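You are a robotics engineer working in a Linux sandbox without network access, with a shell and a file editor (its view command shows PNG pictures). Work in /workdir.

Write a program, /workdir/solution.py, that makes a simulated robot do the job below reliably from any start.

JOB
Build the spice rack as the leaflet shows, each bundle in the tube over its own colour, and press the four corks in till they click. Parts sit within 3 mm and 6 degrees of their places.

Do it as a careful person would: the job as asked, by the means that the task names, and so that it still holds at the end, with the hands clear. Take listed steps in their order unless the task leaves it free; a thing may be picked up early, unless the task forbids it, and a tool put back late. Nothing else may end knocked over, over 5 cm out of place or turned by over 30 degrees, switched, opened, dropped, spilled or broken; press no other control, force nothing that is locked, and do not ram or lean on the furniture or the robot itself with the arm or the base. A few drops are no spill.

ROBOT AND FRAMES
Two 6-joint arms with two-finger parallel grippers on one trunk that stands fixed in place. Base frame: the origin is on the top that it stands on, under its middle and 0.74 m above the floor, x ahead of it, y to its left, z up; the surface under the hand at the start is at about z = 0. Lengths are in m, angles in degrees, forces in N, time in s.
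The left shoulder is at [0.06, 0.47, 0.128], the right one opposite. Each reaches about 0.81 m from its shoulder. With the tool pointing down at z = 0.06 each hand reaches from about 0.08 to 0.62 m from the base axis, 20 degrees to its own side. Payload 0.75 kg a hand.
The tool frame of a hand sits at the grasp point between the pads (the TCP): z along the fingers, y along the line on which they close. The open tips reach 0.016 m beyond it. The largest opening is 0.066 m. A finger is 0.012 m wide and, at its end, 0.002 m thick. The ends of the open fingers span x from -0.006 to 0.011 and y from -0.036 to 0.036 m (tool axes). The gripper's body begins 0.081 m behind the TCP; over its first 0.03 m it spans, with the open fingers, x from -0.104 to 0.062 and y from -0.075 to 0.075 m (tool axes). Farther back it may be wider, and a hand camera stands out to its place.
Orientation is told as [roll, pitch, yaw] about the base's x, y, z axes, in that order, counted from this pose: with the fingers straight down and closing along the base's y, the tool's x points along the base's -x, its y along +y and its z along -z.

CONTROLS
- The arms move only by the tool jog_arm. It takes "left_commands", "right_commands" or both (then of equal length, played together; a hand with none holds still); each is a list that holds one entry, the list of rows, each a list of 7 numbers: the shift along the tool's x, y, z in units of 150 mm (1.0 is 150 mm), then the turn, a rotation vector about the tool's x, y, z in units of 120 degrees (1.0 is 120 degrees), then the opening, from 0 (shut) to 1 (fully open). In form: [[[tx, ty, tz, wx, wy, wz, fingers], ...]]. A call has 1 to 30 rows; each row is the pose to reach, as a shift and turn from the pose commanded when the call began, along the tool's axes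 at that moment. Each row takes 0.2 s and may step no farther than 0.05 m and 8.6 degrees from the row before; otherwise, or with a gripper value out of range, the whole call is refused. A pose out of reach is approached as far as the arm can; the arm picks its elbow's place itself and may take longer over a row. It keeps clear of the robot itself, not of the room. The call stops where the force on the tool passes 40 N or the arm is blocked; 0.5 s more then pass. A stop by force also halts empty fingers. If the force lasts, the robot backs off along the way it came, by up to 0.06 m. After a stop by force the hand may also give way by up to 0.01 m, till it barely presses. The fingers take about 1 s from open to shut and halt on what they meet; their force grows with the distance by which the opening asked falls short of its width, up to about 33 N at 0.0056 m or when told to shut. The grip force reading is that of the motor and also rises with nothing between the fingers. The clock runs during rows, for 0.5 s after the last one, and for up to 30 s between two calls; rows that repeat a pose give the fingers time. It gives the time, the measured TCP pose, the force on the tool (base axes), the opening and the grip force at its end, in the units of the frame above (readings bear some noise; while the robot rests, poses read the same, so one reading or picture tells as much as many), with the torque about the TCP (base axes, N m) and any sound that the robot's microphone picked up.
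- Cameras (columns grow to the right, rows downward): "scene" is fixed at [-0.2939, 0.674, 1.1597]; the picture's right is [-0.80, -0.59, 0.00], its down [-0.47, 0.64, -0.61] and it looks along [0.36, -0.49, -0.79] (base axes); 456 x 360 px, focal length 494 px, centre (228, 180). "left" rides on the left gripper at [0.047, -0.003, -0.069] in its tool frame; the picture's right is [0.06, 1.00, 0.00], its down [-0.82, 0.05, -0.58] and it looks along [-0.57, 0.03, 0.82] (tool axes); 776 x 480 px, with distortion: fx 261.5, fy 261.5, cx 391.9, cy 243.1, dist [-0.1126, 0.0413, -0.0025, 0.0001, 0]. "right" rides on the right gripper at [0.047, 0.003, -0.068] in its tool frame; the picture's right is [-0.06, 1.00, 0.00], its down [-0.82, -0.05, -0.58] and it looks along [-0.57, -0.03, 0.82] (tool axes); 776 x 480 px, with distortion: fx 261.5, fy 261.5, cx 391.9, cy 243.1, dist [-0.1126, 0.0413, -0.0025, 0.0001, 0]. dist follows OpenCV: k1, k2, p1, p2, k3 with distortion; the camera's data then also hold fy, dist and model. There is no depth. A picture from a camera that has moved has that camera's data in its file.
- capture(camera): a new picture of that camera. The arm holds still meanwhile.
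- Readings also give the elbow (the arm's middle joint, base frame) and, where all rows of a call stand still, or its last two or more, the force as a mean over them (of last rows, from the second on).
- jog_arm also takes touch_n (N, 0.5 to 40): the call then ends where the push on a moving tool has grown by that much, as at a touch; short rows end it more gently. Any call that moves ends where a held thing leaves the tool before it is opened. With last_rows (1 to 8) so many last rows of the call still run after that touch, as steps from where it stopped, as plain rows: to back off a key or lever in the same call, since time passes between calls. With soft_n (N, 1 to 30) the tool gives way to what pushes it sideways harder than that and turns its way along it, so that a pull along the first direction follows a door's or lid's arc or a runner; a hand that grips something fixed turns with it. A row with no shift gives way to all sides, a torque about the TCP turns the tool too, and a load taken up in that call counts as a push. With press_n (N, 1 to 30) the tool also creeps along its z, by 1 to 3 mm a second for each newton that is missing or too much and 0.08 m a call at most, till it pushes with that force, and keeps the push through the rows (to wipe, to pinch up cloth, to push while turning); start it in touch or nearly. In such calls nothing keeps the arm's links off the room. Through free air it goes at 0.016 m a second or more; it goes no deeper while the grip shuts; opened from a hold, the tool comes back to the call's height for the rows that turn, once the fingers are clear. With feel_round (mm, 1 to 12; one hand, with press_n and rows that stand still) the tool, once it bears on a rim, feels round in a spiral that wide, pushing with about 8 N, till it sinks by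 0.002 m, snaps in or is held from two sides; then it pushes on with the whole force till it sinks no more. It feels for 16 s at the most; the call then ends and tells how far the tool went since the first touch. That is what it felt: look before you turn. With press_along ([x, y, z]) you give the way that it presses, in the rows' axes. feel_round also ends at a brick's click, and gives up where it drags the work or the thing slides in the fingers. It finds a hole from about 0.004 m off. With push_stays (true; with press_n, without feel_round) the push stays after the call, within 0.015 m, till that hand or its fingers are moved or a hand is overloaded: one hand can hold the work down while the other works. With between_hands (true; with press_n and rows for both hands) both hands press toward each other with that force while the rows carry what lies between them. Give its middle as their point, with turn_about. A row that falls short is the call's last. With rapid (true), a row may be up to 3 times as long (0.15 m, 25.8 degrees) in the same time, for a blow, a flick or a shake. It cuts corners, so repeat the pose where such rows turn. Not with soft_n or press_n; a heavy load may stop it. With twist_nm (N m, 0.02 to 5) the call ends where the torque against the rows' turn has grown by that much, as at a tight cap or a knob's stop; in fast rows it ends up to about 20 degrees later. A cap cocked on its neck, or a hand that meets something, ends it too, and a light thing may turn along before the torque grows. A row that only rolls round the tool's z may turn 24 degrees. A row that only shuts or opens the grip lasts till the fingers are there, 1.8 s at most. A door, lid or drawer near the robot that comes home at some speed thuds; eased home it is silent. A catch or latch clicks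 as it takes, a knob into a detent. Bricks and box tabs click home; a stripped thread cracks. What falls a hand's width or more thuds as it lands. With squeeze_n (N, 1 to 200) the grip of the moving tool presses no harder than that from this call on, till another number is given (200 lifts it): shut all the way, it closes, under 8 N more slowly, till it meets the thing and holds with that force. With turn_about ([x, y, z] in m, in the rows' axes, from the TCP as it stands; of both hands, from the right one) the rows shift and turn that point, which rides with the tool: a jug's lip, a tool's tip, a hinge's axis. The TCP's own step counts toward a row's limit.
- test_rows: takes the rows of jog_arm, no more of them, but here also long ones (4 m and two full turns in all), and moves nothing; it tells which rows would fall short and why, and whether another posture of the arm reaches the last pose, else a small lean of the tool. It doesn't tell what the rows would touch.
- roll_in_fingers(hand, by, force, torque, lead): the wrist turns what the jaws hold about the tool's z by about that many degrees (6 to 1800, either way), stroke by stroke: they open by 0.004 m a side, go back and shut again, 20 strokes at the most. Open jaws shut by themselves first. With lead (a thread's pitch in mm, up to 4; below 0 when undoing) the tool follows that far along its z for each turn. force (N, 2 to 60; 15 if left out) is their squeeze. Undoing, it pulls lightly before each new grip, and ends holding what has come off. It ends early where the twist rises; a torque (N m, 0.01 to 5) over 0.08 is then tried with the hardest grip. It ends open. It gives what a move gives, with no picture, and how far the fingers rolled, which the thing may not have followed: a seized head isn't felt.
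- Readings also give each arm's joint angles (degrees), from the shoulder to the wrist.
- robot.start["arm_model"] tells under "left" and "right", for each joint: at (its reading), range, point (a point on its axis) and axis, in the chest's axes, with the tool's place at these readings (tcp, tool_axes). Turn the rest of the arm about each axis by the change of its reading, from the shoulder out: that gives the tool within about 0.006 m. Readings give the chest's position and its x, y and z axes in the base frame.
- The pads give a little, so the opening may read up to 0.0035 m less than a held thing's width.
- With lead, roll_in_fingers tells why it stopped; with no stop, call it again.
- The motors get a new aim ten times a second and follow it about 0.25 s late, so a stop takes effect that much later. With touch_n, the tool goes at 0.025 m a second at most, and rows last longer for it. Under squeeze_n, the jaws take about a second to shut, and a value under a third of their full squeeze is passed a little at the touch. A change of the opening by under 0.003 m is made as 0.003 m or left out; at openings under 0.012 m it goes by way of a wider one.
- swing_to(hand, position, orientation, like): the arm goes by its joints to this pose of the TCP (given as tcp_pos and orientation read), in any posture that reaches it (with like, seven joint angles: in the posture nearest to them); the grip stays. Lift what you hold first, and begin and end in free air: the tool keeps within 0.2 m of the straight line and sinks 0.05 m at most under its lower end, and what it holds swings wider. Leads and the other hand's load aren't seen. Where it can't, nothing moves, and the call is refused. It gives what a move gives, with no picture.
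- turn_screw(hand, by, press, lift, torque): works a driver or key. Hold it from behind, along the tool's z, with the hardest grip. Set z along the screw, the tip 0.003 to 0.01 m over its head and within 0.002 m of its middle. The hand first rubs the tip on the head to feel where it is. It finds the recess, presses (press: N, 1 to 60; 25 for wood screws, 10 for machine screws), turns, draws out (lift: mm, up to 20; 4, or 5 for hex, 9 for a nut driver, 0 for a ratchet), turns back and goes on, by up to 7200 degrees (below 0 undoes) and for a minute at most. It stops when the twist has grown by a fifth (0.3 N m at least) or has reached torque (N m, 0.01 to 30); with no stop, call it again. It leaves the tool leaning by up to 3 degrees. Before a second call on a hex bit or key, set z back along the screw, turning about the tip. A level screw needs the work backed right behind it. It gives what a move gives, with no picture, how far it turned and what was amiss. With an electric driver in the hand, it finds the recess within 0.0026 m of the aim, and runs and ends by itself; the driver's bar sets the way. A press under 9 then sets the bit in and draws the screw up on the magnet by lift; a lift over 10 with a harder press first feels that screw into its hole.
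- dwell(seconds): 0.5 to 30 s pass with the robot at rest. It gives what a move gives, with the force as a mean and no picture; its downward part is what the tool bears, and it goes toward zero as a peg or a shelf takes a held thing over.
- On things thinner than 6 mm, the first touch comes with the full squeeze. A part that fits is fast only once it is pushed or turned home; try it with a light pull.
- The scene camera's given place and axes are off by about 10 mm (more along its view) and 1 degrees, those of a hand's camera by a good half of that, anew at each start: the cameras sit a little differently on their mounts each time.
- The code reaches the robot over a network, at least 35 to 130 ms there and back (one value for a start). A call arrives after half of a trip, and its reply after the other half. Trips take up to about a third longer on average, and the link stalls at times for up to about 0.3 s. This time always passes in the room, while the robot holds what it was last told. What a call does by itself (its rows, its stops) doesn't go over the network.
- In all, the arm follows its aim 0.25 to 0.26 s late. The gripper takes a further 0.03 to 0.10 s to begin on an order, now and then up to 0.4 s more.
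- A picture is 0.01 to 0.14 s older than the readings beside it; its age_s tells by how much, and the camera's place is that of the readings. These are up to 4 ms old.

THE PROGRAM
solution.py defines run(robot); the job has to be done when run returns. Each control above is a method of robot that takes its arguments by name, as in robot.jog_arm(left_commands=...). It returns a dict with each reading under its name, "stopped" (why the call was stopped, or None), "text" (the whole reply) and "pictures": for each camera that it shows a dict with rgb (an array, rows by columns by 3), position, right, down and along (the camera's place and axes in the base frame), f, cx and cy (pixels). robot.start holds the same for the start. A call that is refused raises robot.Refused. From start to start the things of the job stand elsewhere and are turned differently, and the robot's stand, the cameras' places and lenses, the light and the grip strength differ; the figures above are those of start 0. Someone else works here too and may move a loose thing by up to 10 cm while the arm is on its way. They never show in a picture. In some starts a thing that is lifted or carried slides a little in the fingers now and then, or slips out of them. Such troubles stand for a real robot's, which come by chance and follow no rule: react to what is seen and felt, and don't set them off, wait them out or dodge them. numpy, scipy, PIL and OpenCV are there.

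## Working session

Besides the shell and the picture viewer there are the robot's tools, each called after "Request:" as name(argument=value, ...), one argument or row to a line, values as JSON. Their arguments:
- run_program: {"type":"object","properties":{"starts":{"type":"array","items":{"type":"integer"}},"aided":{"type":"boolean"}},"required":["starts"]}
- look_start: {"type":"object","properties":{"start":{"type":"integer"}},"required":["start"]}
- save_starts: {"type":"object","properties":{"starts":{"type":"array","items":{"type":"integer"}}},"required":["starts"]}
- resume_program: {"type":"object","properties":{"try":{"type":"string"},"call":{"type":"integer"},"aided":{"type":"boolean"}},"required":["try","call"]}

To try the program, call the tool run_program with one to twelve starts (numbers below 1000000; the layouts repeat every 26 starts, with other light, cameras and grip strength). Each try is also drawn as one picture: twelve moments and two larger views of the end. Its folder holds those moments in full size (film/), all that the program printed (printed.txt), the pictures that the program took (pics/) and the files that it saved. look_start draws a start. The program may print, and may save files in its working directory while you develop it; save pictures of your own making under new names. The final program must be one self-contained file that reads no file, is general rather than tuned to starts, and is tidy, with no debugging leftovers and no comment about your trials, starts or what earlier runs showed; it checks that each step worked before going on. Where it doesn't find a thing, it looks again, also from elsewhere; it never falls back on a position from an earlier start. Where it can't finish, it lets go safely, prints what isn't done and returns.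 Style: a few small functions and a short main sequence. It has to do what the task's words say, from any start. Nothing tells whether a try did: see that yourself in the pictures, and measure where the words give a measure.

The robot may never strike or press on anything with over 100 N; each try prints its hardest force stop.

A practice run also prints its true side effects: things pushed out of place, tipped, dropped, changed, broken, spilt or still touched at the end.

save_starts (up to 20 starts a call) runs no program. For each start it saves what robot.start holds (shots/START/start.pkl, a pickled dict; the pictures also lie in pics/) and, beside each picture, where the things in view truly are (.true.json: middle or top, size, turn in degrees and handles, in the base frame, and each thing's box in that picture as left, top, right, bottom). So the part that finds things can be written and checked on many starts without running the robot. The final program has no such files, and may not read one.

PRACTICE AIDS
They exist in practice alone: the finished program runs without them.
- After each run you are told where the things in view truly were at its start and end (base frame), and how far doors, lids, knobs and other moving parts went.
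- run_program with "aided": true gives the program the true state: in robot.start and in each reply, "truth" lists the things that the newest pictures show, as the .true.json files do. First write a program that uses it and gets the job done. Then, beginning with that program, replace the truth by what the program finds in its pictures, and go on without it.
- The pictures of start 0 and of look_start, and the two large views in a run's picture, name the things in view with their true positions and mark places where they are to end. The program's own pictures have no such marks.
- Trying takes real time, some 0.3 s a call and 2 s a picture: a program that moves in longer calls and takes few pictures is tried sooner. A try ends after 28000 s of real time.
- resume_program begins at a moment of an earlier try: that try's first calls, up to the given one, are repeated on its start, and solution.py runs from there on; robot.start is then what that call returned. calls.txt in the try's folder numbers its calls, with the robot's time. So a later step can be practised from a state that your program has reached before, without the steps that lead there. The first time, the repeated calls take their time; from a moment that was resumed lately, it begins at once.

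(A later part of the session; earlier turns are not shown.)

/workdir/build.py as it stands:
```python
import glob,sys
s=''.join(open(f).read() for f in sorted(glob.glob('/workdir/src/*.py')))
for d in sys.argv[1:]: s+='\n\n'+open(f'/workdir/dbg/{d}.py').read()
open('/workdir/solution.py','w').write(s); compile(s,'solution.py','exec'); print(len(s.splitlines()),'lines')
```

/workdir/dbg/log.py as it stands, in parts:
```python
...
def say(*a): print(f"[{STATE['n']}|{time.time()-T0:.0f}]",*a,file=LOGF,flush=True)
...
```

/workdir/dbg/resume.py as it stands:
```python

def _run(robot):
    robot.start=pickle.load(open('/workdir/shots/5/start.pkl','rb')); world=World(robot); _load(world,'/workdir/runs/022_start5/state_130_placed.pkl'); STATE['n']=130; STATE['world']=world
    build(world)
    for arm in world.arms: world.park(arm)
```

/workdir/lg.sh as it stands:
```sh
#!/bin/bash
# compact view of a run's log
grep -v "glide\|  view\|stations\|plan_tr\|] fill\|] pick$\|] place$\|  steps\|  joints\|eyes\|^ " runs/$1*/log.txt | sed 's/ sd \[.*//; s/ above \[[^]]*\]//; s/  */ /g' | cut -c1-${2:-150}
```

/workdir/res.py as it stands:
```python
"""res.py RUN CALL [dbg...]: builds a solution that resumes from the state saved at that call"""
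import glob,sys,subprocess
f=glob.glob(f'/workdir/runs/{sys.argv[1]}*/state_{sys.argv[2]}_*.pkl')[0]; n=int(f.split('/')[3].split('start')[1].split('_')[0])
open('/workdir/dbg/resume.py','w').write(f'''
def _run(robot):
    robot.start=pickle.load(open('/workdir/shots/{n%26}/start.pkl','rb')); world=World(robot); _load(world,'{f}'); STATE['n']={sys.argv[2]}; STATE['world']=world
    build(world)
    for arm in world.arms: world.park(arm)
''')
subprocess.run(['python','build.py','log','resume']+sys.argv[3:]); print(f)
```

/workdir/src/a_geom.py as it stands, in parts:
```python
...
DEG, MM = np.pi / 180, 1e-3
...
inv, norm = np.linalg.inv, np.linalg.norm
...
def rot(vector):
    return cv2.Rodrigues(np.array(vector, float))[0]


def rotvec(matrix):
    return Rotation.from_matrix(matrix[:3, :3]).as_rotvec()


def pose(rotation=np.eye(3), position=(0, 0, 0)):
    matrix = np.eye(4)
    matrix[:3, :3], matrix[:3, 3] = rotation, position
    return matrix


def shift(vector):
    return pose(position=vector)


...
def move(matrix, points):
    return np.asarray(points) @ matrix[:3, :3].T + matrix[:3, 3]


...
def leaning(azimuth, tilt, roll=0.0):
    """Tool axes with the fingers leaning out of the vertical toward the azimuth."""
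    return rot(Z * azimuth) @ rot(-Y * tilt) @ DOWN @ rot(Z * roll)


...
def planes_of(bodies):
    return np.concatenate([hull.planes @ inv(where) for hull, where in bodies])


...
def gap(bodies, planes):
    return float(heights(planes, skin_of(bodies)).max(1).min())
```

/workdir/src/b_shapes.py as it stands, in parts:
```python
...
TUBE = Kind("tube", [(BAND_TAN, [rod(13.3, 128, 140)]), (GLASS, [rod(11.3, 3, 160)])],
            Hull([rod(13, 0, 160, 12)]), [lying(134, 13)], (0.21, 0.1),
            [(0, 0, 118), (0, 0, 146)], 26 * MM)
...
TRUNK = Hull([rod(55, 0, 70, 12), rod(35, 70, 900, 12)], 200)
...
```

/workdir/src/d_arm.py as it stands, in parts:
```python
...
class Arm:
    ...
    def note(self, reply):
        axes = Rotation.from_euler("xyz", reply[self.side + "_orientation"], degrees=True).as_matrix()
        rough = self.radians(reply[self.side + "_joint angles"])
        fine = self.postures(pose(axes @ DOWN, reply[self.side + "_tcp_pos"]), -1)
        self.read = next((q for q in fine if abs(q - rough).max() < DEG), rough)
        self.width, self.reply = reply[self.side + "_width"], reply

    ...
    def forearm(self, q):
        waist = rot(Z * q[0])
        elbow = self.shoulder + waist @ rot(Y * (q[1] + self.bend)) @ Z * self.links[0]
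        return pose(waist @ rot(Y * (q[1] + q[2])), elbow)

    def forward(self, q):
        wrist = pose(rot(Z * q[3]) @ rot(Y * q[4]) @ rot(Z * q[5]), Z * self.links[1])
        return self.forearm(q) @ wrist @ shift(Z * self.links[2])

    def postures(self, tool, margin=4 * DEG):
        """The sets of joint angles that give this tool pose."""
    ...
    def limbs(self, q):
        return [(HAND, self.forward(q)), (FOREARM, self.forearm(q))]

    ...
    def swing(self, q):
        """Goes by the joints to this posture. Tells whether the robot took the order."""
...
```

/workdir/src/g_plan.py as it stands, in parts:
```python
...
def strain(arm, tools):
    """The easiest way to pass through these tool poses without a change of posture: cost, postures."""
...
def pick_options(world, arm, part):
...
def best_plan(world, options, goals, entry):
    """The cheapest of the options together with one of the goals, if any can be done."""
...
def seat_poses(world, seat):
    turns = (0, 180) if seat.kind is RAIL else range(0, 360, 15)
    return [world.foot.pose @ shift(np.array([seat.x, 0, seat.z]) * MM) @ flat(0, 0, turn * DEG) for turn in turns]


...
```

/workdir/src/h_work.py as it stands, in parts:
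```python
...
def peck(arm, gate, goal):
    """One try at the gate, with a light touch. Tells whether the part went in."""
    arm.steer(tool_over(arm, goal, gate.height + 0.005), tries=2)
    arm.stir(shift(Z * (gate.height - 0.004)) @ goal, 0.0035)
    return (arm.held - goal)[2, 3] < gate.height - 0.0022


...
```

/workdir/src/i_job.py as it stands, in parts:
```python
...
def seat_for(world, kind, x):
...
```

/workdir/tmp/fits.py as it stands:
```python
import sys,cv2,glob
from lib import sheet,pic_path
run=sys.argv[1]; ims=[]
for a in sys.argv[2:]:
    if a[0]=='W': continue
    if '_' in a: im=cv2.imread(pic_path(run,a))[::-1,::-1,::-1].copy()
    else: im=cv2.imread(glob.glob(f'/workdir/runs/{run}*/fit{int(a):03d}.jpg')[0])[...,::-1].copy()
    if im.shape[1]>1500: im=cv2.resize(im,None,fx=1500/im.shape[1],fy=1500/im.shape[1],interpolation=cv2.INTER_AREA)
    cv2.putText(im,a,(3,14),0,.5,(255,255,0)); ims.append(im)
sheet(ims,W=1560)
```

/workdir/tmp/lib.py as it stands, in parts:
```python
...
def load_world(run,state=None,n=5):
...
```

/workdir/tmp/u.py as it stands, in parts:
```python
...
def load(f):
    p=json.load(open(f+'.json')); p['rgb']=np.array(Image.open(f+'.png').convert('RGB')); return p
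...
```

```bash
cd /workdir; grep "TRY\|RESULT\|tip shift\|Error\|eyes" runs/028_start5/log.txt | sed 's/^[^ ]* //;s/  */ /g' | cut -c1-260 | head -70
```

```text
eyes [array([ 78.1, 135.5, 118.7]), array([ 2.1, 153.7, 117.5])]
 tip shift [ 0.4 -0. 1.8] [ 0. -0.6 -0.1]
TRY 0 [0.2 0.4] [0.2 1.8 5.2] [ 0.3 0.4 -0.6] False
 tip shift [-0.1 -0.6 -0.3] [-0.2 0.2 -0. ]
TRY 2.5 [ 0.2 -0.7] [-0.7 -1.7 5. ] [ 0.1 -1. -4.4] True
TRY 4 [0.5 0.2] [ 0.8 -0.8 4.9] [ 0.3 -0.3 -4.2] True
TRY 0 [-0.3 0.3] [-0.1 0.2 4.2] [-0.4 0.8 0. ] False
 tip shift [-0.8 -0. 0.5] [ 0.1 0.5 -0.2]
TRY 2.5 [0.2 0.1] [-0.1 -0.7 5.6] [ 0.3 -0.1 -4.8] True
TRY 4 [0. 0.3] [0.2 0.4 5. ] [ 1.3 -0.1 -4.2] True
TRY 0 [-0.4 -0.1] [-0.6 -0.9 5.3] [1. 1.1 0.3] False
 tip shift [-2.6 -0.4 -0. ] [-0.7 2.5 0. ]
TRY 2.5 [-0.2 0.3] [-0.8 0.6 4. ] [ 0.3 -0.3 -4.3] True
TRY 4 [ 0. -0.1] [0.4 0.3 6.5] [ 0.1 -0.9 -4.8] True
TRY 0 [-0.4 -0.1] [-0.8 0.1 5.4] [ 0.6 0. -0.3] False
 tip shift [-0.5 0.9 -0.2] [ 0.6 0.5 -0.1]
TRY 2.5 [ 0. -0.1] [-0.1 -1.3 4.8] [ 0.4 0.1 -4.6] True
TRY 4 [0.6 0.5] [1.6 0.5 4.6] [ 0. 0. -3.5] True
TRY 0 [-1.4 -0.9] [-1.9 -0.9 4.9] [-0.6 -0.8 -2.6] True
TRY 2.5 [-0.1 -0.2] [ 0.2 -0.8 5.1] [-0.4 0.3 -2.9] True
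TRY 4 [0.1 0.1] [-0.1 -0.2 4.9] [ 0.6 0.3 -4.6] True
TRY 0 [ 1.1 -0.6] [ 1.3 -0.6 5.4] [ 0.3 -0.3 -4.2] True
TRY 2.5 [-0.2 1. ] [-0.5 1.6 5.2] [ 1.4 1.7 -0.1] False
 tip shift [-4.4 0.1 1.2] [-0.6 3.8 0. ]
TRY 4 [0.3 0.3] [ 0.6 -0.8 4.4] [-0.8 0.3 -4.8] True
TRY 0 [-0.3 -0.8] [-0.6 -0.9 5. ] [-0.1 -0. -2.9] True
TRY 2.5 [0.1 0.1] [ 0.7 -0.9 4.6] [ 0.2 0.8 -4.1] True
TRY 4 [-0.6 -0.3] [-0.4 -0.5 5.5] [-1.3 0.2 -4. ] True
TRY 0 [-0. -0.5] [0.3 0.5 4.9] [0.5 0.4 1. ] False
 tip shift [ 1.3 -0.3 -0.5] [ 0.3 -0.9 -0.3]
TRY 2.5 [-0. 0.] [-0.5 -0.5 5.5] [ 0.4 0.3 -3.7] True
TRY 4 [ 0. -0.3] [-0.8 -0.4 4.9] [-1.1 -0.2 -4.7] True
TRY 0 [0.3 0.4] [-0.1 0.3 5.5] [1.8 1.6 0.6] False
 tip shift [ 0.5 -1.3 -0.6] [-0.2 -0.5 -0.1]
TRY 2.5 [ 0.2 -0.4] [ 0.9 -0.5 5.3] [ 1.8 2.8 -0.3] False
 tip shift [0.3 1. 0.4] [ 0. -0.1 0. ]
TRY 4 [ 0.4 -0.3] [ 0.1 -0.1 5. ] [ 1.1 -1.1 -4.2] True
TRY 0 [ 0.4 -0.5] [ 0.2 -1.3 5.8] [ 0.7 -0.1 -3.7] True
TRY 2.5 [ 0.5 -0. ] [0.6 0.3 5.5] [ 0.6 0.1 -4.9] True
TRY 4 [-0.6 -0.2] [-1.1 -0.8 4.9] [-0.5 -0.6 -5.2] True
TRY 0 [0. 0.1] [-0.8 -0. 5.2] [ 0.3 0.9 -0.3] False
 tip shift [ 0.1 -0.1 -0.2] [-0.4 0. 0.1]
TRY 2.5 [-0.5 -0.6] [ 0.1 -1.2 5.6] [-0.9 -0.2 -4.5] True
TRY 4 [ 0.1 -0.2] [0.2 0.3 5.7] [ 0.3 -0.5 -3.9] True
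TRY 0 [0.1 0.4] [ 0.4 -0. 4.2] [ 0.9 1.1 -0.1] False
 tip shift [-0.2 -0.1 0.7] [ 0.4 -0. -0.3]
TRY 2.5 [-0.8 0.1] [-1. 0.2 5.3] [-0.7 -0.2 -4.9] True
TRY 4 [ 0.6 -0.1] [0.7 0.3 3.8] [ 0.4 -0.2 -3.5] True
RESULT {0: '000011100100', 2.5: '111110110111', 4: '111111111111'}
```

```bash
cd /workdir; sed -i 's/@ goal, 0.0035)/@ goal, 0.004)/' src/h_work.py; python res.py 023 182
```

```text
1328 lines
/workdir/runs/023_start5/state_182_placed.pkl
```

Request:
resume_program(
  try="023_start5",
  call=182,
  aided=true,
)

```text
start 5: the program ran to its end; ended at 356 s after 59 calls; force stops 0; side effects: rack tube1 is still touched; picture: runs/029_start5/film.png
truly, at the start (base frame, m): basalt foot middle [0.298, -0.024, 0.017], turned -90.0 degrees; rack post middle [0.222, 0.263, 0.011], turned 19.0 degrees; rack post middle [0.231, -0.408, 0.011], turned -127.0 degrees; rack rail middle [0.328, 0.302, 0.008], turned 78.0 degrees; spice tube middle [0.215, -0.28, 0.013], turned 90.0 degrees; spice tube middle [0.215, -0.24, 0.013], turned 90.0 degrees; spice tube middle [0.2, -0.191, 0.013], turned 92.0 degrees; spice tube middle [0.395, -0.28, 0.013], turned 90.0 degrees; vanilla bundle middle [0.194, -0.326, 0.008], turned 82.0 degrees; cinnamon bundle middle [0.378, -0.2, 0.008], turned 91.0 degrees; lemongrass bundle middle [0.385, -0.236, 0.008], turned 88.0 degrees; vetiver bundle middle [0.384, -0.334, 0.008], turned 85.0 degrees; tube cork middle [0.32, -0.427, 0.013], turned 164.0 degrees; tube cork middle [0.49, -0.339, 0.013], turned 28.0 degrees; tube cork middle [0.404, 0.051, 0.013], turned 105.0 degrees; tube cork middle [0.213, 0.012, 0.013], turned -54.0 degrees
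truly, at the end (base frame, m): basalt foot middle [0.298, -0.024, 0.017], turned -90.0 degrees; rack post middle [0.297, 0.086, 0.063], turned 17.0 degrees; rack post middle [0.299, -0.134, 0.063], turned -9.0 degrees; rack rail middle [0.298, -0.024, 0.101], turned -89.0 degrees; spice tube middle [0.269, -0.042, 0.285], turned 138.0 degrees; spice tube middle [0.215, -0.214, 0.013], turned -90.0 degrees; spice tube middle [0.199, -0.169, 0.013], turned -89.0 degrees; spice tube middle [0.395, -0.28, 0.013], turned 90.0 degrees; vanilla bundle middle [0.194, -0.326, 0.008], turned 82.0 degrees; cinnamon bundle middle [0.378, -0.2, 0.008], turned 91.0 degrees; lemongrass bundle middle [0.385, -0.236, 0.008], turned 88.0 degrees; vetiver bundle middle [0.384, -0.334, 0.008], turned 85.0 degrees; tube cork middle [0.32, -0.427, 0.013], turned 164.0 degrees; tube cork middle [0.404, 0.051, 0.013], turned 105.0 degrees; tube cork middle [0.213, 0.012, 0.013], turned -54.0 degrees; spice rack leaflet middle [0.568, -0.03, 0.133], turned -90.0 degrees
rouble(f"the {arm.side} arm finds no free way")
<run_path>.Trouble: the right arm finds no free way
```

```bash
cd /workdir; ./lg.sh 029 | grep -v "foot 0.[89]\|foot 1.0" | head -120
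```

```text
[182|62] plan rail 0 left cost 1.3 open 62 from [329.5 302.3 7.8] toolz [ 0. -2.6 -9.7] toolx [-0.1 9.7 -2.6] grip [-2.9 -0. 18.3]
[188|68] fit#1 rail 0.93 d [-0.2 -0. 0.4] [ 0.1 -0. -0. ]
[206|96] fit#4 rail 0.75 d [ 1.8 -0.2 -2.8] [0.6 0.7 0.3]
[206|96] fit#5 rail 0.75 d [ 1.8 -0.3 -2.8] [-2.4 0.7 0.3]
[206|96] fit#6 post 0.94 d [-0.8 0.6 -1.7] [-0.1 -0.1 0. ]
[206|96] fit#7 post 0.88 d [ 0.1 0. -0.8] [0.1 0.2 0. ]
[208|105] PECK rail 20 True [ 0.1 0.1 -8.9]
[209|107] LOWER True [ 1.1 -2.1 1.5]
[214|117] fit#10 rail 0.85 d [-1.5 -0.1 0.5] [ 0.6 0.9 -0.6]
[222|127] fit#13 rail 0.86 d [-0.3 -0.7 1.5] [-0. 1.2 -0.4]
[222|128] plan tube -69 right cost 9.1 open 32 from [ 219.4 -280.8 12.8] toolz [8.6 5.1 0. ] toolx [ 0. 0. -10.] grip [ -4.7 -0. 146. ]
[226|132] fit#14 tube 0.52 d [0.1 1.5 0.1] [ 0. 0. -2.]
[233|144] REFUSED swing_to it found no way there; nothing moved
[234|146] REFUSED swing_to it found no way there; nothing moved
[235|148] REFUSED swing_to it found no way there; nothing moved
[235|149] REFUSED swing_to it found no way there; nothing moved
[236|151] REFUSED swing_to it found no way there; nothing moved
[236|151] place TROUBLE the right arm finds no free way
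[236|151] Traceback (most recent call last):
<run_path>.Trouble: the right arm finds no free way
```

```bash
cd /workdir; sed -n '/plan tube/,$p' runs/029_start5/log.txt | cut -c1-200 | head -24; tail -16 runs/029_start5/calls.txt | cut -c1-250; cd tmp; python fits.py 029 4 5 14 226_right
```

```text
[222|128] plan tube -69 right cost 9.1 open 32 from [ 219.4 -280.8   12.8] above [ 40.  -4. 125.   0.  59.  39.] toolz [8.6 5.1 0. ] toolx [  0.   0. -10.] grip [ -4.7  -0.  146. ]
[222|128] pick
[226|132]   view 226_right
[226|132]   fit#14 tube 0.52 d [0.1 1.5 0.1] [ 0.  0. -2.] sd [0.2 0.1 0.3 0.1 0.1 0.2]
[228|134]   glide r z47.6 err [-0.6 -0.5  0.3] [-0.2  0.1  0.2]  lead [-0.2  0.1  0.1  0.2 -0.6  0.3] w31.6 
[229|135]   glide r z17.6 err [-0.3 -1.3 -0.1] [ 0.1 -0.1 -0.4]  lead [ 0.   0.3 -0.2  0.2 -0.1 -0.1] w31.6 
[231|139]   glide r z77.6 err [-0.6  1.6 -1.3] [-0.1  0.   0.2] tip [-0.6  1.1 -1.3] z 72.5 lead [-0.2 -1.8 -0.8  0.2  0.4 -0.5] w23.6 
[231|139] place
[233|144] REFUSED swing_to it found no way there; nothing moved
[234|146] REFUSED swing_to it found no way there; nothing moved
[235|148] REFUSED swing_to it found no way there; nothing moved
[235|149] REFUSED swing_to it found no way there; nothing moved
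[236|151] REFUSED swing_to it found no way there; nothing moved
[236|151] place TROUBLE the right arm finds no free way
[236|151] fill TROUBLE the right arm finds no free way
[236|151] Traceback (most recent call last):
  File "solution.py", line 1320, in run
    try: _run(Spy(robot))
         ~~~~^^^^^^^^^^^^
  File "solution.py", line 1327, in _run
    build(world)
    ~~~~~^^^^^^^
  File "solution.py", line 1227, in build
    fill(world, kind, x)
221 334.3 s swing_to
222 334.4 s capture
223 337.1 s swing_to
224 339.2 s swing_to
225 340.4 s swing_to
226 340.4 s capture
227 341.7 s jog_arm
228 343.1 s jog_arm
229 345.2 s jog_arm
230 346.4 s jog_arm
231 348.6 s jog_arm
232 350.0 s swing_to
233 351.7 s swing_to
234 352.9 s swing_to
235 354.2 s swing_to
236 356.1 s swing_to
```

View /workdir/tmp/m.png

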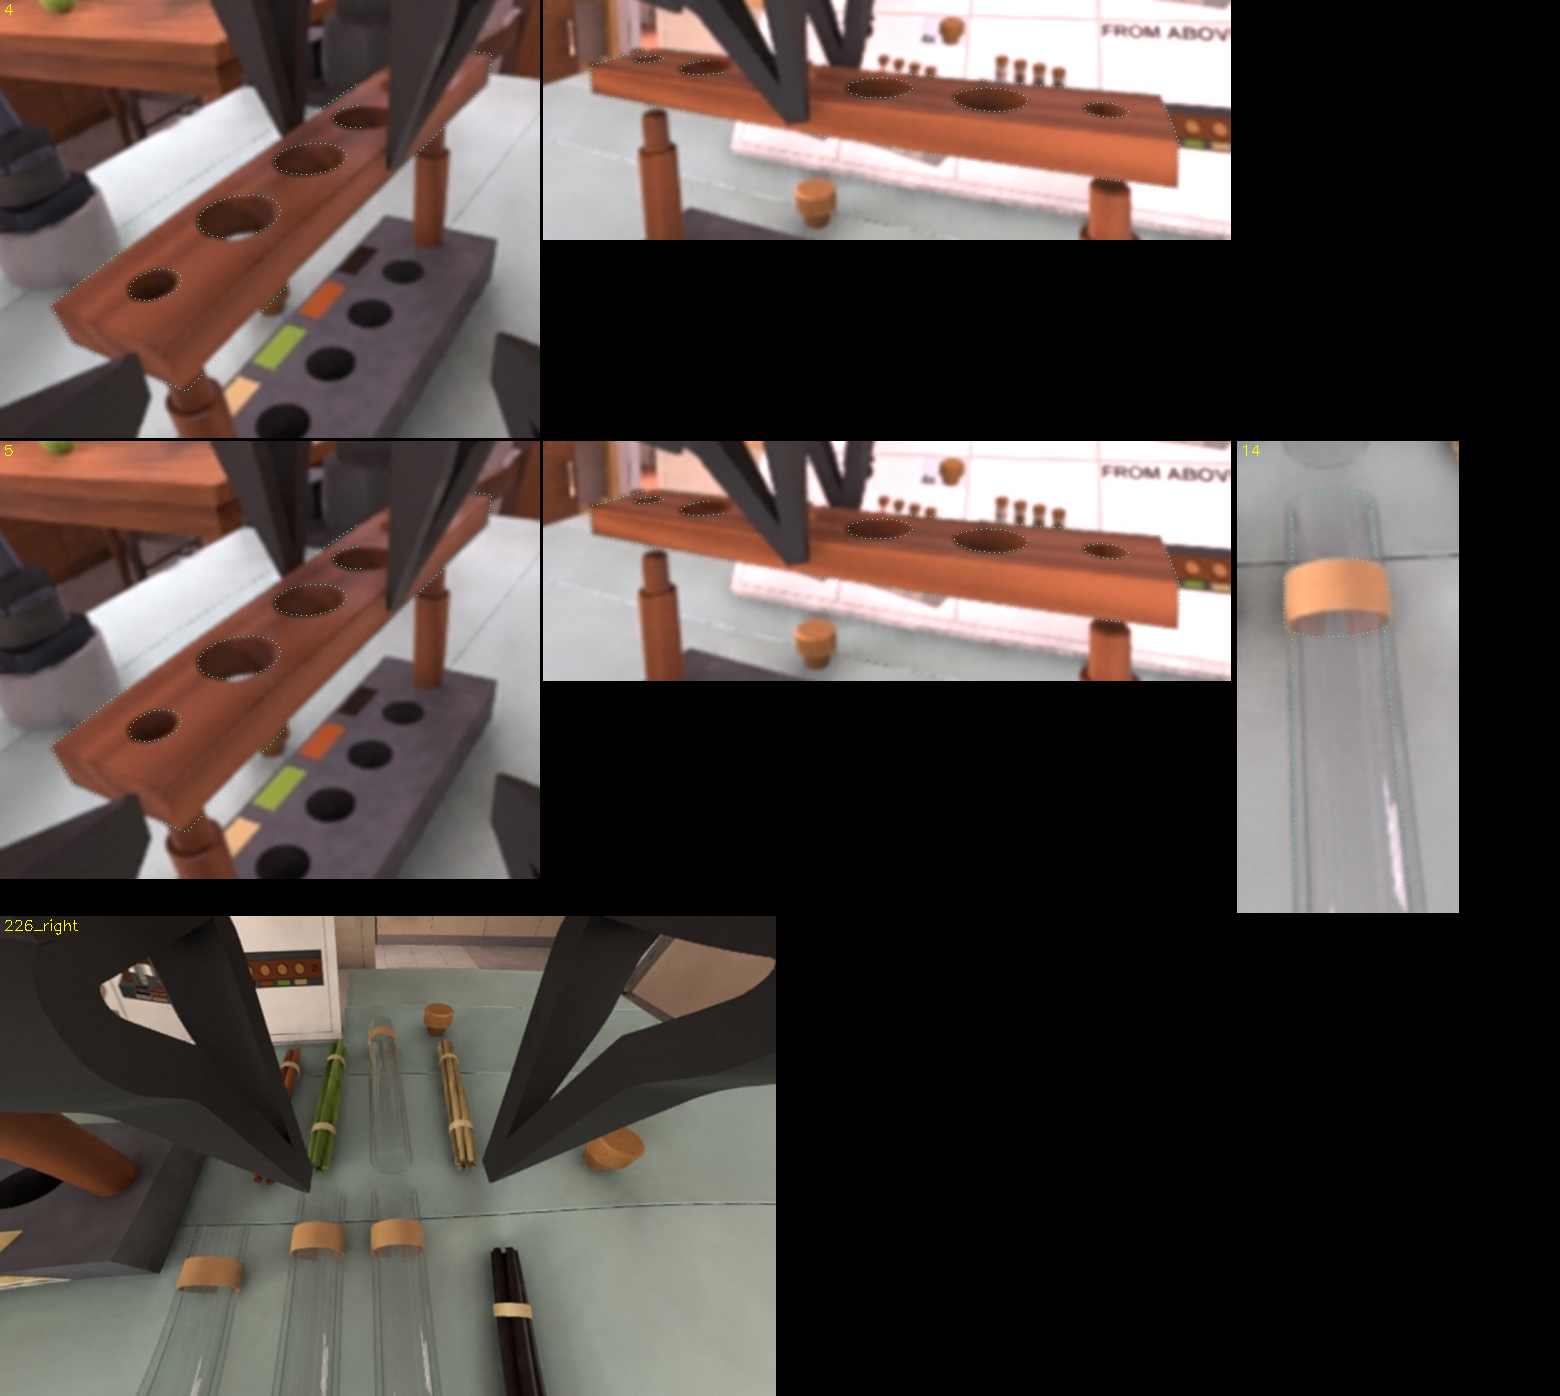

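```bash
cd /workdir/tmp; cat > p1.py <<'EOF'
from lib import *
w=load_world('029',222)
seat=seat_for(w,TUBE,-69)
for part in [p for p in w.parts if p.kind is TUBE]:
    for arm in w.arms:
        opts=sorted(pick_options(w,arm,part),key=lambda o:o.cost)
        if not opts: continue
        p=best_plan(w,opts,seat_poses(w,seat),.095)
        print(part.middle*1000,arm.side,[round(o.cost,1) for o in opts[:6]],p and round(p.cost,1))
        if p:
            t=p.goal@p.grip; c,path=strain(arm,[shift(Z*.13)@t,t,t@shift(-Z*.035)]); print('   ',c,np.array(path)/DEG,p.grip[:3,3]*1000,t[:3,2])
EOF
python p1.py; python -c "
import pickle,numpy as np
s=pickle.load(open('/workdir/shots/5/start.pkl','rb')); print(s['arm_model']['right']['range'])"
```

```text
[ 217.5  -241.73   12.75] right [np.float64(13.6), np.float64(13.6)] None
[ 399.29 -278.83   13.  ] right [np.float64(2.0), np.float64(2.4), np.float64(2.4), np.float64(2.4), np.float64(2.4), np.float64(7.3)] 11.3
    0.35658549831184533 [[ 75.13   9.57 105.04  53.49 -37.58 133.05]
 [ 75.13  23.96 112.91  37.62 -53.42 155.33]
 [ 77.93  20.09 120.04  39.32 -57.13 156.03]] [ -4.5   0.  146. ] [ 0.7   0.72 -0.  ]
[ 219.37 -280.83   12.85] right [np.float64(6.9), np.float64(6.9), np.float64(8.2), np.float64(8.2), np.float64(9.2), np.float64(9.2)] 9.1
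    0.4846845435231323 [[ 81.05  15.43  96.56  72.7  -53.65 -62.29]
 [ 81.05  28.53 104.35  60.5  -62.07 -39.63]
 [ 84.96  25.63 109.8   62.78 -65.75 -38.62]] [ -4.66  -0.   146.  ] [0.86 0.51 0.  ]
[ 204.61 -193.59   13.22] right [np.float64(2.4), np.float64(5.7)] None
[[-175.0, 175.0], [-104.0, 70.0], [0.0, 0.0], [2.0, 178.0], [-175.0, 175.0], [-105.0, 126.0], [-175.0, 175.0]]
```

View /workdir/runs/029_start5/film.png

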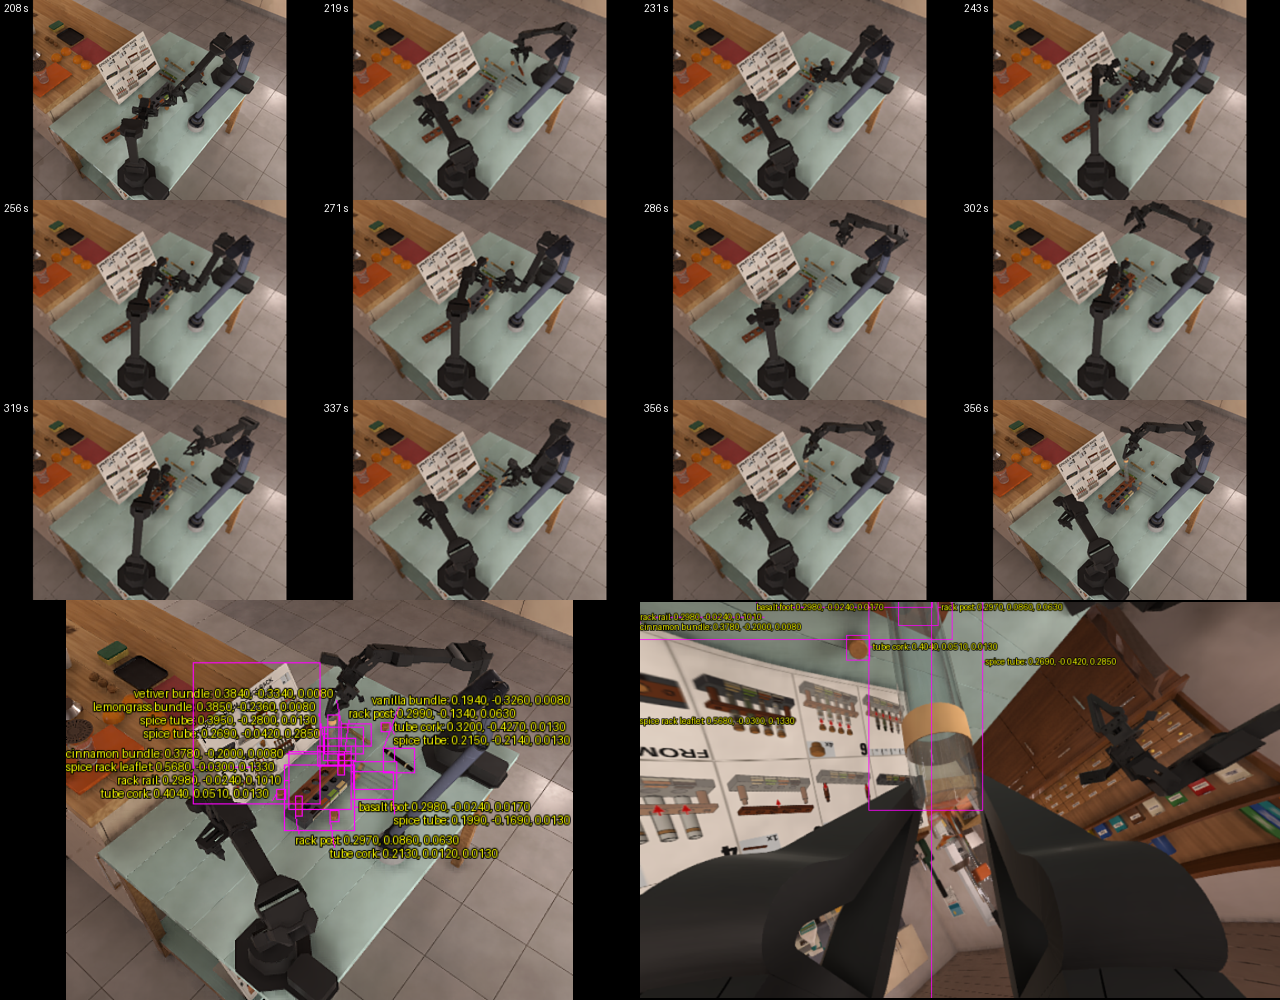

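```bash
cd /workdir; cat > dbg/probe.py <<'EOF'
def build(world):
    arm=world.arms[1]; arm.note(START); world.arms[0].note(START); arm.aim=arm.read; arm.opening=0
    for z in(.30,.36):
      for az in(75,60,50,45,40,35,30,20,10):
        tool=pose(leaning(az*DEG,90*DEG,np.pi),(.294,.043,z))
        if tool[2,0]>0: tool=tool@pose(rot(Z*np.pi))
        for q in arm.postures(tool):
            if q[4]>0: continue
            ok=arm.swing(q); tr=planes_of([(TRUNK,np.eye(4))])
            say('PROBE',z,az,(q/DEG).round(),ok,[round(gap([b],tr)*1000) for b in arm.limbs(q)],move(arm.forearm(q),Z*arm.links[1])*1000)
            if not ok:
                step=inv(arm.forward(arm.aim))@tool
                r=world.robot.test_rows(right_commands=[[[*(step[:3,3]/.15),*(rotvec(step)/(120*DEG)),0]]]); say('PROBE',r['text'][:330].replace('\n',' '))
    raise SystemExit
_r=run
def run(robot):
    global START; START=robot.start; _r(robot)
EOF
cp runs/029_start5/state_222_placed.pkl runs/029_start5/state_236_x.pkl; python res.py 029 236 probe
```

```text
1347 lines
/workdir/runs/029_start5/state_236_x.pkl
```

Request:
resume_program(
  try="029_start5",
  call=236,
)

```text
start 5: the program ran to its end; ended at 358 s after 36 calls; force stops 0; side effects: rack tube1 is still touched; picture: runs/030_start5/film.png
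truly, at the start (base frame, m): basalt foot middle [0.298, -0.024, 0.017], turned -90.0 degrees; rack post middle [0.222, 0.263, 0.011], turned 19.0 degrees; rack post middle [0.231, -0.408, 0.011], turned -127.0 degrees; rack rail middle [0.328, 0.302, 0.008], turned 78.0 degrees; spice tube middle [0.215, -0.28, 0.013], turned 90.0 degrees; spice tube middle [0.215, -0.24, 0.013], turned 90.0 degrees; spice tube middle [0.2, -0.191, 0.013], turned 92.0 degrees; spice tube middle [0.395, -0.28, 0.013], turned 90.0 degrees; vanilla bundle middle [0.194, -0.326, 0.008], turned 82.0 degrees; cinnamon bundle middle [0.378, -0.2, 0.008], turned 91.0 degrees; lemongrass bundle middle [0.385, -0.236, 0.008], turned 88.0 degrees; vetiver bundle middle [0.384, -0.334, 0.008], turned 85.0 degrees; tube cork middle [0.32, -0.427, 0.013], turned 164.0 degrees; tube cork middle [0.49, -0.339, 0.013], turned 28.0 degrees; tube cork middle [0.404, 0.051, 0.013], turned 105.0 degrees; tube cork middle [0.213, 0.012, 0.013], turned -54.0 degrees
truly, at the end (base frame, m): basalt foot middle [0.298, -0.024, 0.017], turned -90.0 degrees; rack post middle [0.297, 0.086, 0.063], turned 23.0 degrees; rack post middle [0.298, -0.134, 0.063], turned -1.0 degrees; rack rail middle [0.297, -0.024, 0.101], turned -90.0 degrees; spice tube middle [0.246, -0.072, 0.325], turned 136.0 degrees; spice tube middle [0.215, -0.24, 0.013], turned 90.0 degrees; spice tube middle [0.2, -0.191, 0.013], turned 92.0 degrees; spice tube middle [0.395, -0.28, 0.013], turned 90.0 degrees; vanilla bundle middle [0.194, -0.326, 0.008], turned 82.0 degrees; cinnamon bundle middle [0.378, -0.2, 0.008], turned 91.0 degrees; lemongrass bundle middle [0.385, -0.236, 0.008], turned 88.0 degrees; vetiver bundle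 middle [0.384, -0.334, 0.008], turned 85.0 degrees; tube cork middle [0.32, -0.427, 0.013], turned 164.0 degrees; tube cork middle [0.404, 0.051, 0.013], turned 105.0 degrees; tube cork middle [0.213, 0.012, 0.013], turned -54.0 degrees; spice rack leaflet middle [0.568, -0.03, 0.133], turned -90.0 degrees
```

```bash
cd /workdir; grep "PROBE\|Error" runs/030_start5/log.txt | sed 's/^[^ ]* //;s/  */ /g' | cut -c1-360 | head -50
```

```text
PROBE 0.3 75 [ 60. 6. 107. -33. -27. 30.] False [161, 212] [ 242.3 -150. 300. ]
PROBE every row is in reach
PROBE 0.3 60 [ 68. 6. 108. 20. -25. -19.] False [137, 169] [ 194.1 -130. 300. ]
PROBE right hand would fall short: row 1 (row 1: the arm can't take that pose from this posture; short by 0.039 m and 18.0 degrees; another posture of the arm reaches the last pose)
PROBE 0.3 50 [ 74. 8. 105. 48. -33. -43.] False [121, 139] [ 165.6 -110.1 300. ]
PROBE every row is in reach
PROBE 0.3 45 [ 76. 9. 103. 58. -38. -51.] False [103, 123] [152.7 -98.3 300. ]
PROBE every row is in reach
PROBE 0.3 40 [ 78. 11. 101. 65. -43. -57.] False [83, 107] [140.9 -85.4 300. ]
PROBE every row is in reach
PROBE 0.3 35 [ 80. 13. 98. 70. -49. -62.] False [63, 92] [130.3 -71.6 300. ]
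PROBE every row is in reach
PROBE 0.3 30 [ 82. 15. 95. 75. -54. -65.] False [44, 76] [121. -56.9 300. ]
PROBE every row is in reach
PROBE 0.3 20 [ 84. 20. 87. 82. -65. -71.] False [23, 46] [106.2 -25.3 300. ]
PROBE every row is in reach
PROBE 0.3 10 [ 86. 27. 77. 87. -76. -76.] False [26, 23] [ 97.2 8.3 300. ]
PROBE every row is in reach
PROBE 0.36 75 [ 60. 3. 99. -51. -19. 49.] False [161, 212] [ 242.3 -150. 360. ]
PROBE every row is in reach
PROBE 0.36 60 [ 68. 3. 100. 35. -15. -34.] False [137, 170] [ 194.1 -130. 360. ]
PROBE right hand would fall short: row 1 (row 1: the arm can't take that pose from this posture; short by 0.019 m and 10.0 degrees; another posture of the arm reaches the last pose)
PROBE 0.36 50 [ 74. 4. 98. 65. -26. -62.] False [121, 139] [ 165.6 -110.1 360. ]
PROBE every row is in reach
PROBE 0.36 45 [ 76. 6. 96. 71. -33. -68.] False [103, 124] [152.7 -98.3 360. ]
PROBE every row is in reach
PROBE 0.36 40 [ 78. 8. 93. 76. -39. -72.] False [83, 108] [140.9 -85.4 360. ]
PROBE every row is in reach
PROBE 0.36 35 [ 80. 10. 91. 80. -46. -76.] False [63, 92] [130.3 -71.6 360. ]
PROBE every row is in reach
PROBE 0.36 30 [ 82. 12. 87. 83. -52. -78.] False [44, 77] [121. -56.9 360. ]
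PROBE every row is in reach
PROBE 0.36 20 [ 84. 18. 79. 87. -64. -83.] False [23, 46] [106.2 -25.3 360. ]
PROBE every row is in reach
PROBE 0.36 10 [ 86. 25. 68. 89. -76. -87.] False [26, 23] [ 97.2 8.3 360. ]
PROBE every row is in reach
```

```bash
cd /workdir; grep REFUSED runs/030_start5/log.txt | cut -d' ' -f2- | sort | uniq -c; cat > dbg/probe.py <<'EOF'
def build(world):
    arm=world.arms[1]; arm.note(START); world.arms[0].note(START); arm.aim=arm.read; arm.opening=0
    say('PROBE start',arm.q/DEG,arm.tool[:3,3])
    for q in([60,-5,95,0,40,0],[60,-5,95,0,20,0],[60,-5,95,0,-20,0],[60,-5,95,0,20,0],[60,-5,95,0,8,0],[60,-5,95,0,-8,0],[60,-5,95,0,-20,0],[60,-5,95,0,-40,0],[60,-5,95,40,-40,0],[60,-5,95,40,40,0],[60,-5,95,60,40,-60],[60,-5,95,60,-40,-60],[60,-5,95,-60,40,60],[60,-5,95,0,40,60],[60,-5,95,60,-40,-60],[74,4,98,65,-26,-62],[82,15,95,75,-54,-65],[84,20,87,82,-65,-71]):
        a=arm.q
        try: ok=arm.swing(np.array(q)*DEG)
        except Trouble as e: ok=str(e)
        say('PROBE',(a/DEG).round(),q,ok,(arm.q/DEG).round(),arm.tool[:3,3]*1000)
    raise SystemExit
_r=run
def run(robot):
    global START; START=robot.start; _r(robot)
EOF
python res.py 029 236 probe
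```

```text
     18 REFUSED swing_to it found no way there; nothing moved
1342 lines
/workdir/runs/029_start5/state_236_x.pkl
```

Request:
resume_program(
  try="029_start5",
  call=236,
)

```text
start 5: the program ran to its end; ended at 378 s after 18 calls; force stops 0; side effects: rack tube1 is still touched; picture: runs/031_start5/film.png
truly, at the start (base frame, m): basalt foot middle [0.298, -0.024, 0.017], turned -90.0 degrees; rack post middle [0.222, 0.263, 0.011], turned 19.0 degrees; rack post middle [0.231, -0.408, 0.011], turned -127.0 degrees; rack rail middle [0.328, 0.302, 0.008], turned 78.0 degrees; spice tube middle [0.215, -0.28, 0.013], turned 90.0 degrees; spice tube middle [0.215, -0.24, 0.013], turned 90.0 degrees; spice tube middle [0.2, -0.191, 0.013], turned 92.0 degrees; spice tube middle [0.395, -0.28, 0.013], turned 90.0 degrees; vanilla bundle middle [0.194, -0.326, 0.008], turned 82.0 degrees; cinnamon bundle middle [0.378, -0.2, 0.008], turned 91.0 degrees; lemongrass bundle middle [0.385, -0.236, 0.008], turned 88.0 degrees; vetiver bundle middle [0.384, -0.334, 0.008], turned 85.0 degrees; tube cork middle [0.32, -0.427, 0.013], turned 164.0 degrees; tube cork middle [0.49, -0.339, 0.013], turned 28.0 degrees; tube cork middle [0.404, 0.051, 0.013], turned 105.0 degrees; tube cork middle [0.213, 0.012, 0.013], turned -54.0 degrees
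truly, at the end (base frame, m): basalt foot middle [0.298, -0.024, 0.017], turned -90.0 degrees; rack post middle [0.297, 0.086, 0.063], turned 23.0 degrees; rack post middle [0.298, -0.134, 0.063], turned -1.0 degrees; rack rail middle [0.297, -0.024, 0.101], turned -90.0 degrees; spice tube middle [0.294, 0.044, 0.235], turned 116.0 degrees; spice tube middle [0.215, -0.24, 0.013], turned 90.0 degrees; spice tube middle [0.2, -0.191, 0.013], turned 92.0 degrees; spice tube middle [0.395, -0.28, 0.013], turned 90.0 degrees; vanilla bundle middle [0.194, -0.326, 0.008], turned 82.0 degrees; cinnamon bundle middle [0.378, -0.2, 0.008], turned 91.0 degrees; lemongrass bundle middle [0.385, -0.236, 0.008], turned 88.0 degrees; vetiver bundle middle [0.384, -0.334, 0.008], turned 85.0 degrees; tube cork middle [0.32, -0.427, 0.013], turned 164.0 degrees; tube cork middle [0.49, -0.339, 0.013], turned 28.0 degrees; tube cork middle [0.404, 0.051, 0.013], turned 105.0 degrees; tube cork middle [0.213, 0.012, 0.013], turned -54.0 degrees
```

```bash
cd /workdir; grep "PROBE\|Error" runs/031_start5/log.txt | sed 's/^[^ ]* //;s/  */ /g' | cut -c1-360 | head -50
```

```text
PROBE start [54.7 -2.2 78.6 15.5 59.5 18.8] [ 0.3 -0.1 0.4]
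PROBE [55. -2. 79. 15. 59. 19.] [60, -5, 95, 0, 40, 0] True [60. -5. 95. 0. 40. 0.] [303.3 -49.1 303.5]
PROBE [60. -5. 95. 0. 40. 0.] [60, -5, 95, 0, 20, 0] True [60. -5. 95. -1. 20. 0.] [320.6 -19.2 363.3]
PROBE [60. -5. 95. -1. 20. 0.] [60, -5, 95, 0, -20, 0] True [ 60. -5. 95. -1. -20. 1.] [321.2 -19.2 500.2]
PROBE [ 60. -5. 95. -1. -20. 1.] [60, -5, 95, 0, 20, 0] True [60. -5. 95. 0. 19. -0.] [319.8 -18.2 365.4]
PROBE [60. -5. 95. 0. 19. -0.] [60, -5, 95, 0, 8, 0] True [60. -5. 95. -0. 8. 0.] [326.2 -9.9 403.1]
PROBE [60. -5. 95. -0. 8. 0.] [60, -5, 95, 0, -8, 0] True [60. -5. 95. -1. -8. 2.] [325.4 -9.8 458.9]
PROBE [60. -5. 95. -1. -8. 2.] [60, -5, 95, 0, -20, 0] True [ 60. -5. 95. -0. -20. 0.] [320.7 -18.3 499. ]
PROBE [ 60. -5. 95. -0. -20. 0.] [60, -5, 95, 0, -40, 0] True [ 60. -5. 95. 0. -40. -0.] [304.3 -48.5 559.5]
PROBE [ 60. -5. 95. 0. -40. -0.] [60, -5, 95, 40, -40, 0] True [ 60. -5. 95. 40. -40. -0.] [374.5 -90.5 531. ]
PROBE [ 60. -5. 95. 40. -40. -0.] [60, -5, 95, 40, 40, 0] True [60. -5. 95. 40. 40. 0.] [234.7 -8.9 334.5]
PROBE [60. -5. 95. 40. 40. 0.] [60, -5, 95, 60, 40, -60] True [ 60. -5. 95. 60. 40. -60.] [206.4 7.3 365.6]
PROBE [ 60. -5. 95. 60. 40. -60.] [60, -5, 95, 60, -40, -60] True [ 60. -5. 95. 60. -40. -60.] [ 399.5 -104.5 498.8]
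PROBE [ 60. -5. 95. 60. -40. -60.] [60, -5, 95, -60, 40, 60] False [ 60. -5. 95. 60. -40. -60.] [ 399.5 -104.5 498.8]
PROBE [ 60. -5. 95. 60. -40. -60.] [60, -5, 95, 0, 40, 60] False [ 60. -5. 95. 60. -40. -60.] [ 399.5 -104.5 498.8]
PROBE [ 60. -5. 95. 60. -40. -60.] [60, -5, 95, 60, -40, -60] True [ 60. -5. 95. 60. -40. -61.] [ 399.9 -105.3 497.1]
PROBE [ 60. -5. 95. 60. -40. -61.] [74, 4, 98, 65, -26, -62] True [ 74. 4. 98. 64. -26. -61.] [290.5 43. 359.3]
PROBE [ 74. 4. 98. 64. -26. -61.] [82, 15, 95, 75, -54, -65] True [ 82. 15. 95. 75. -54. -65.] [290.1 45. 298.5]
PROBE [ 82. 15. 95. 75. -54. -65.] [84, 20, 87, 82, -65, -71] True [ 84. 20. 87. 82. -65. -71.] [294.3 42.2 300.6]
```

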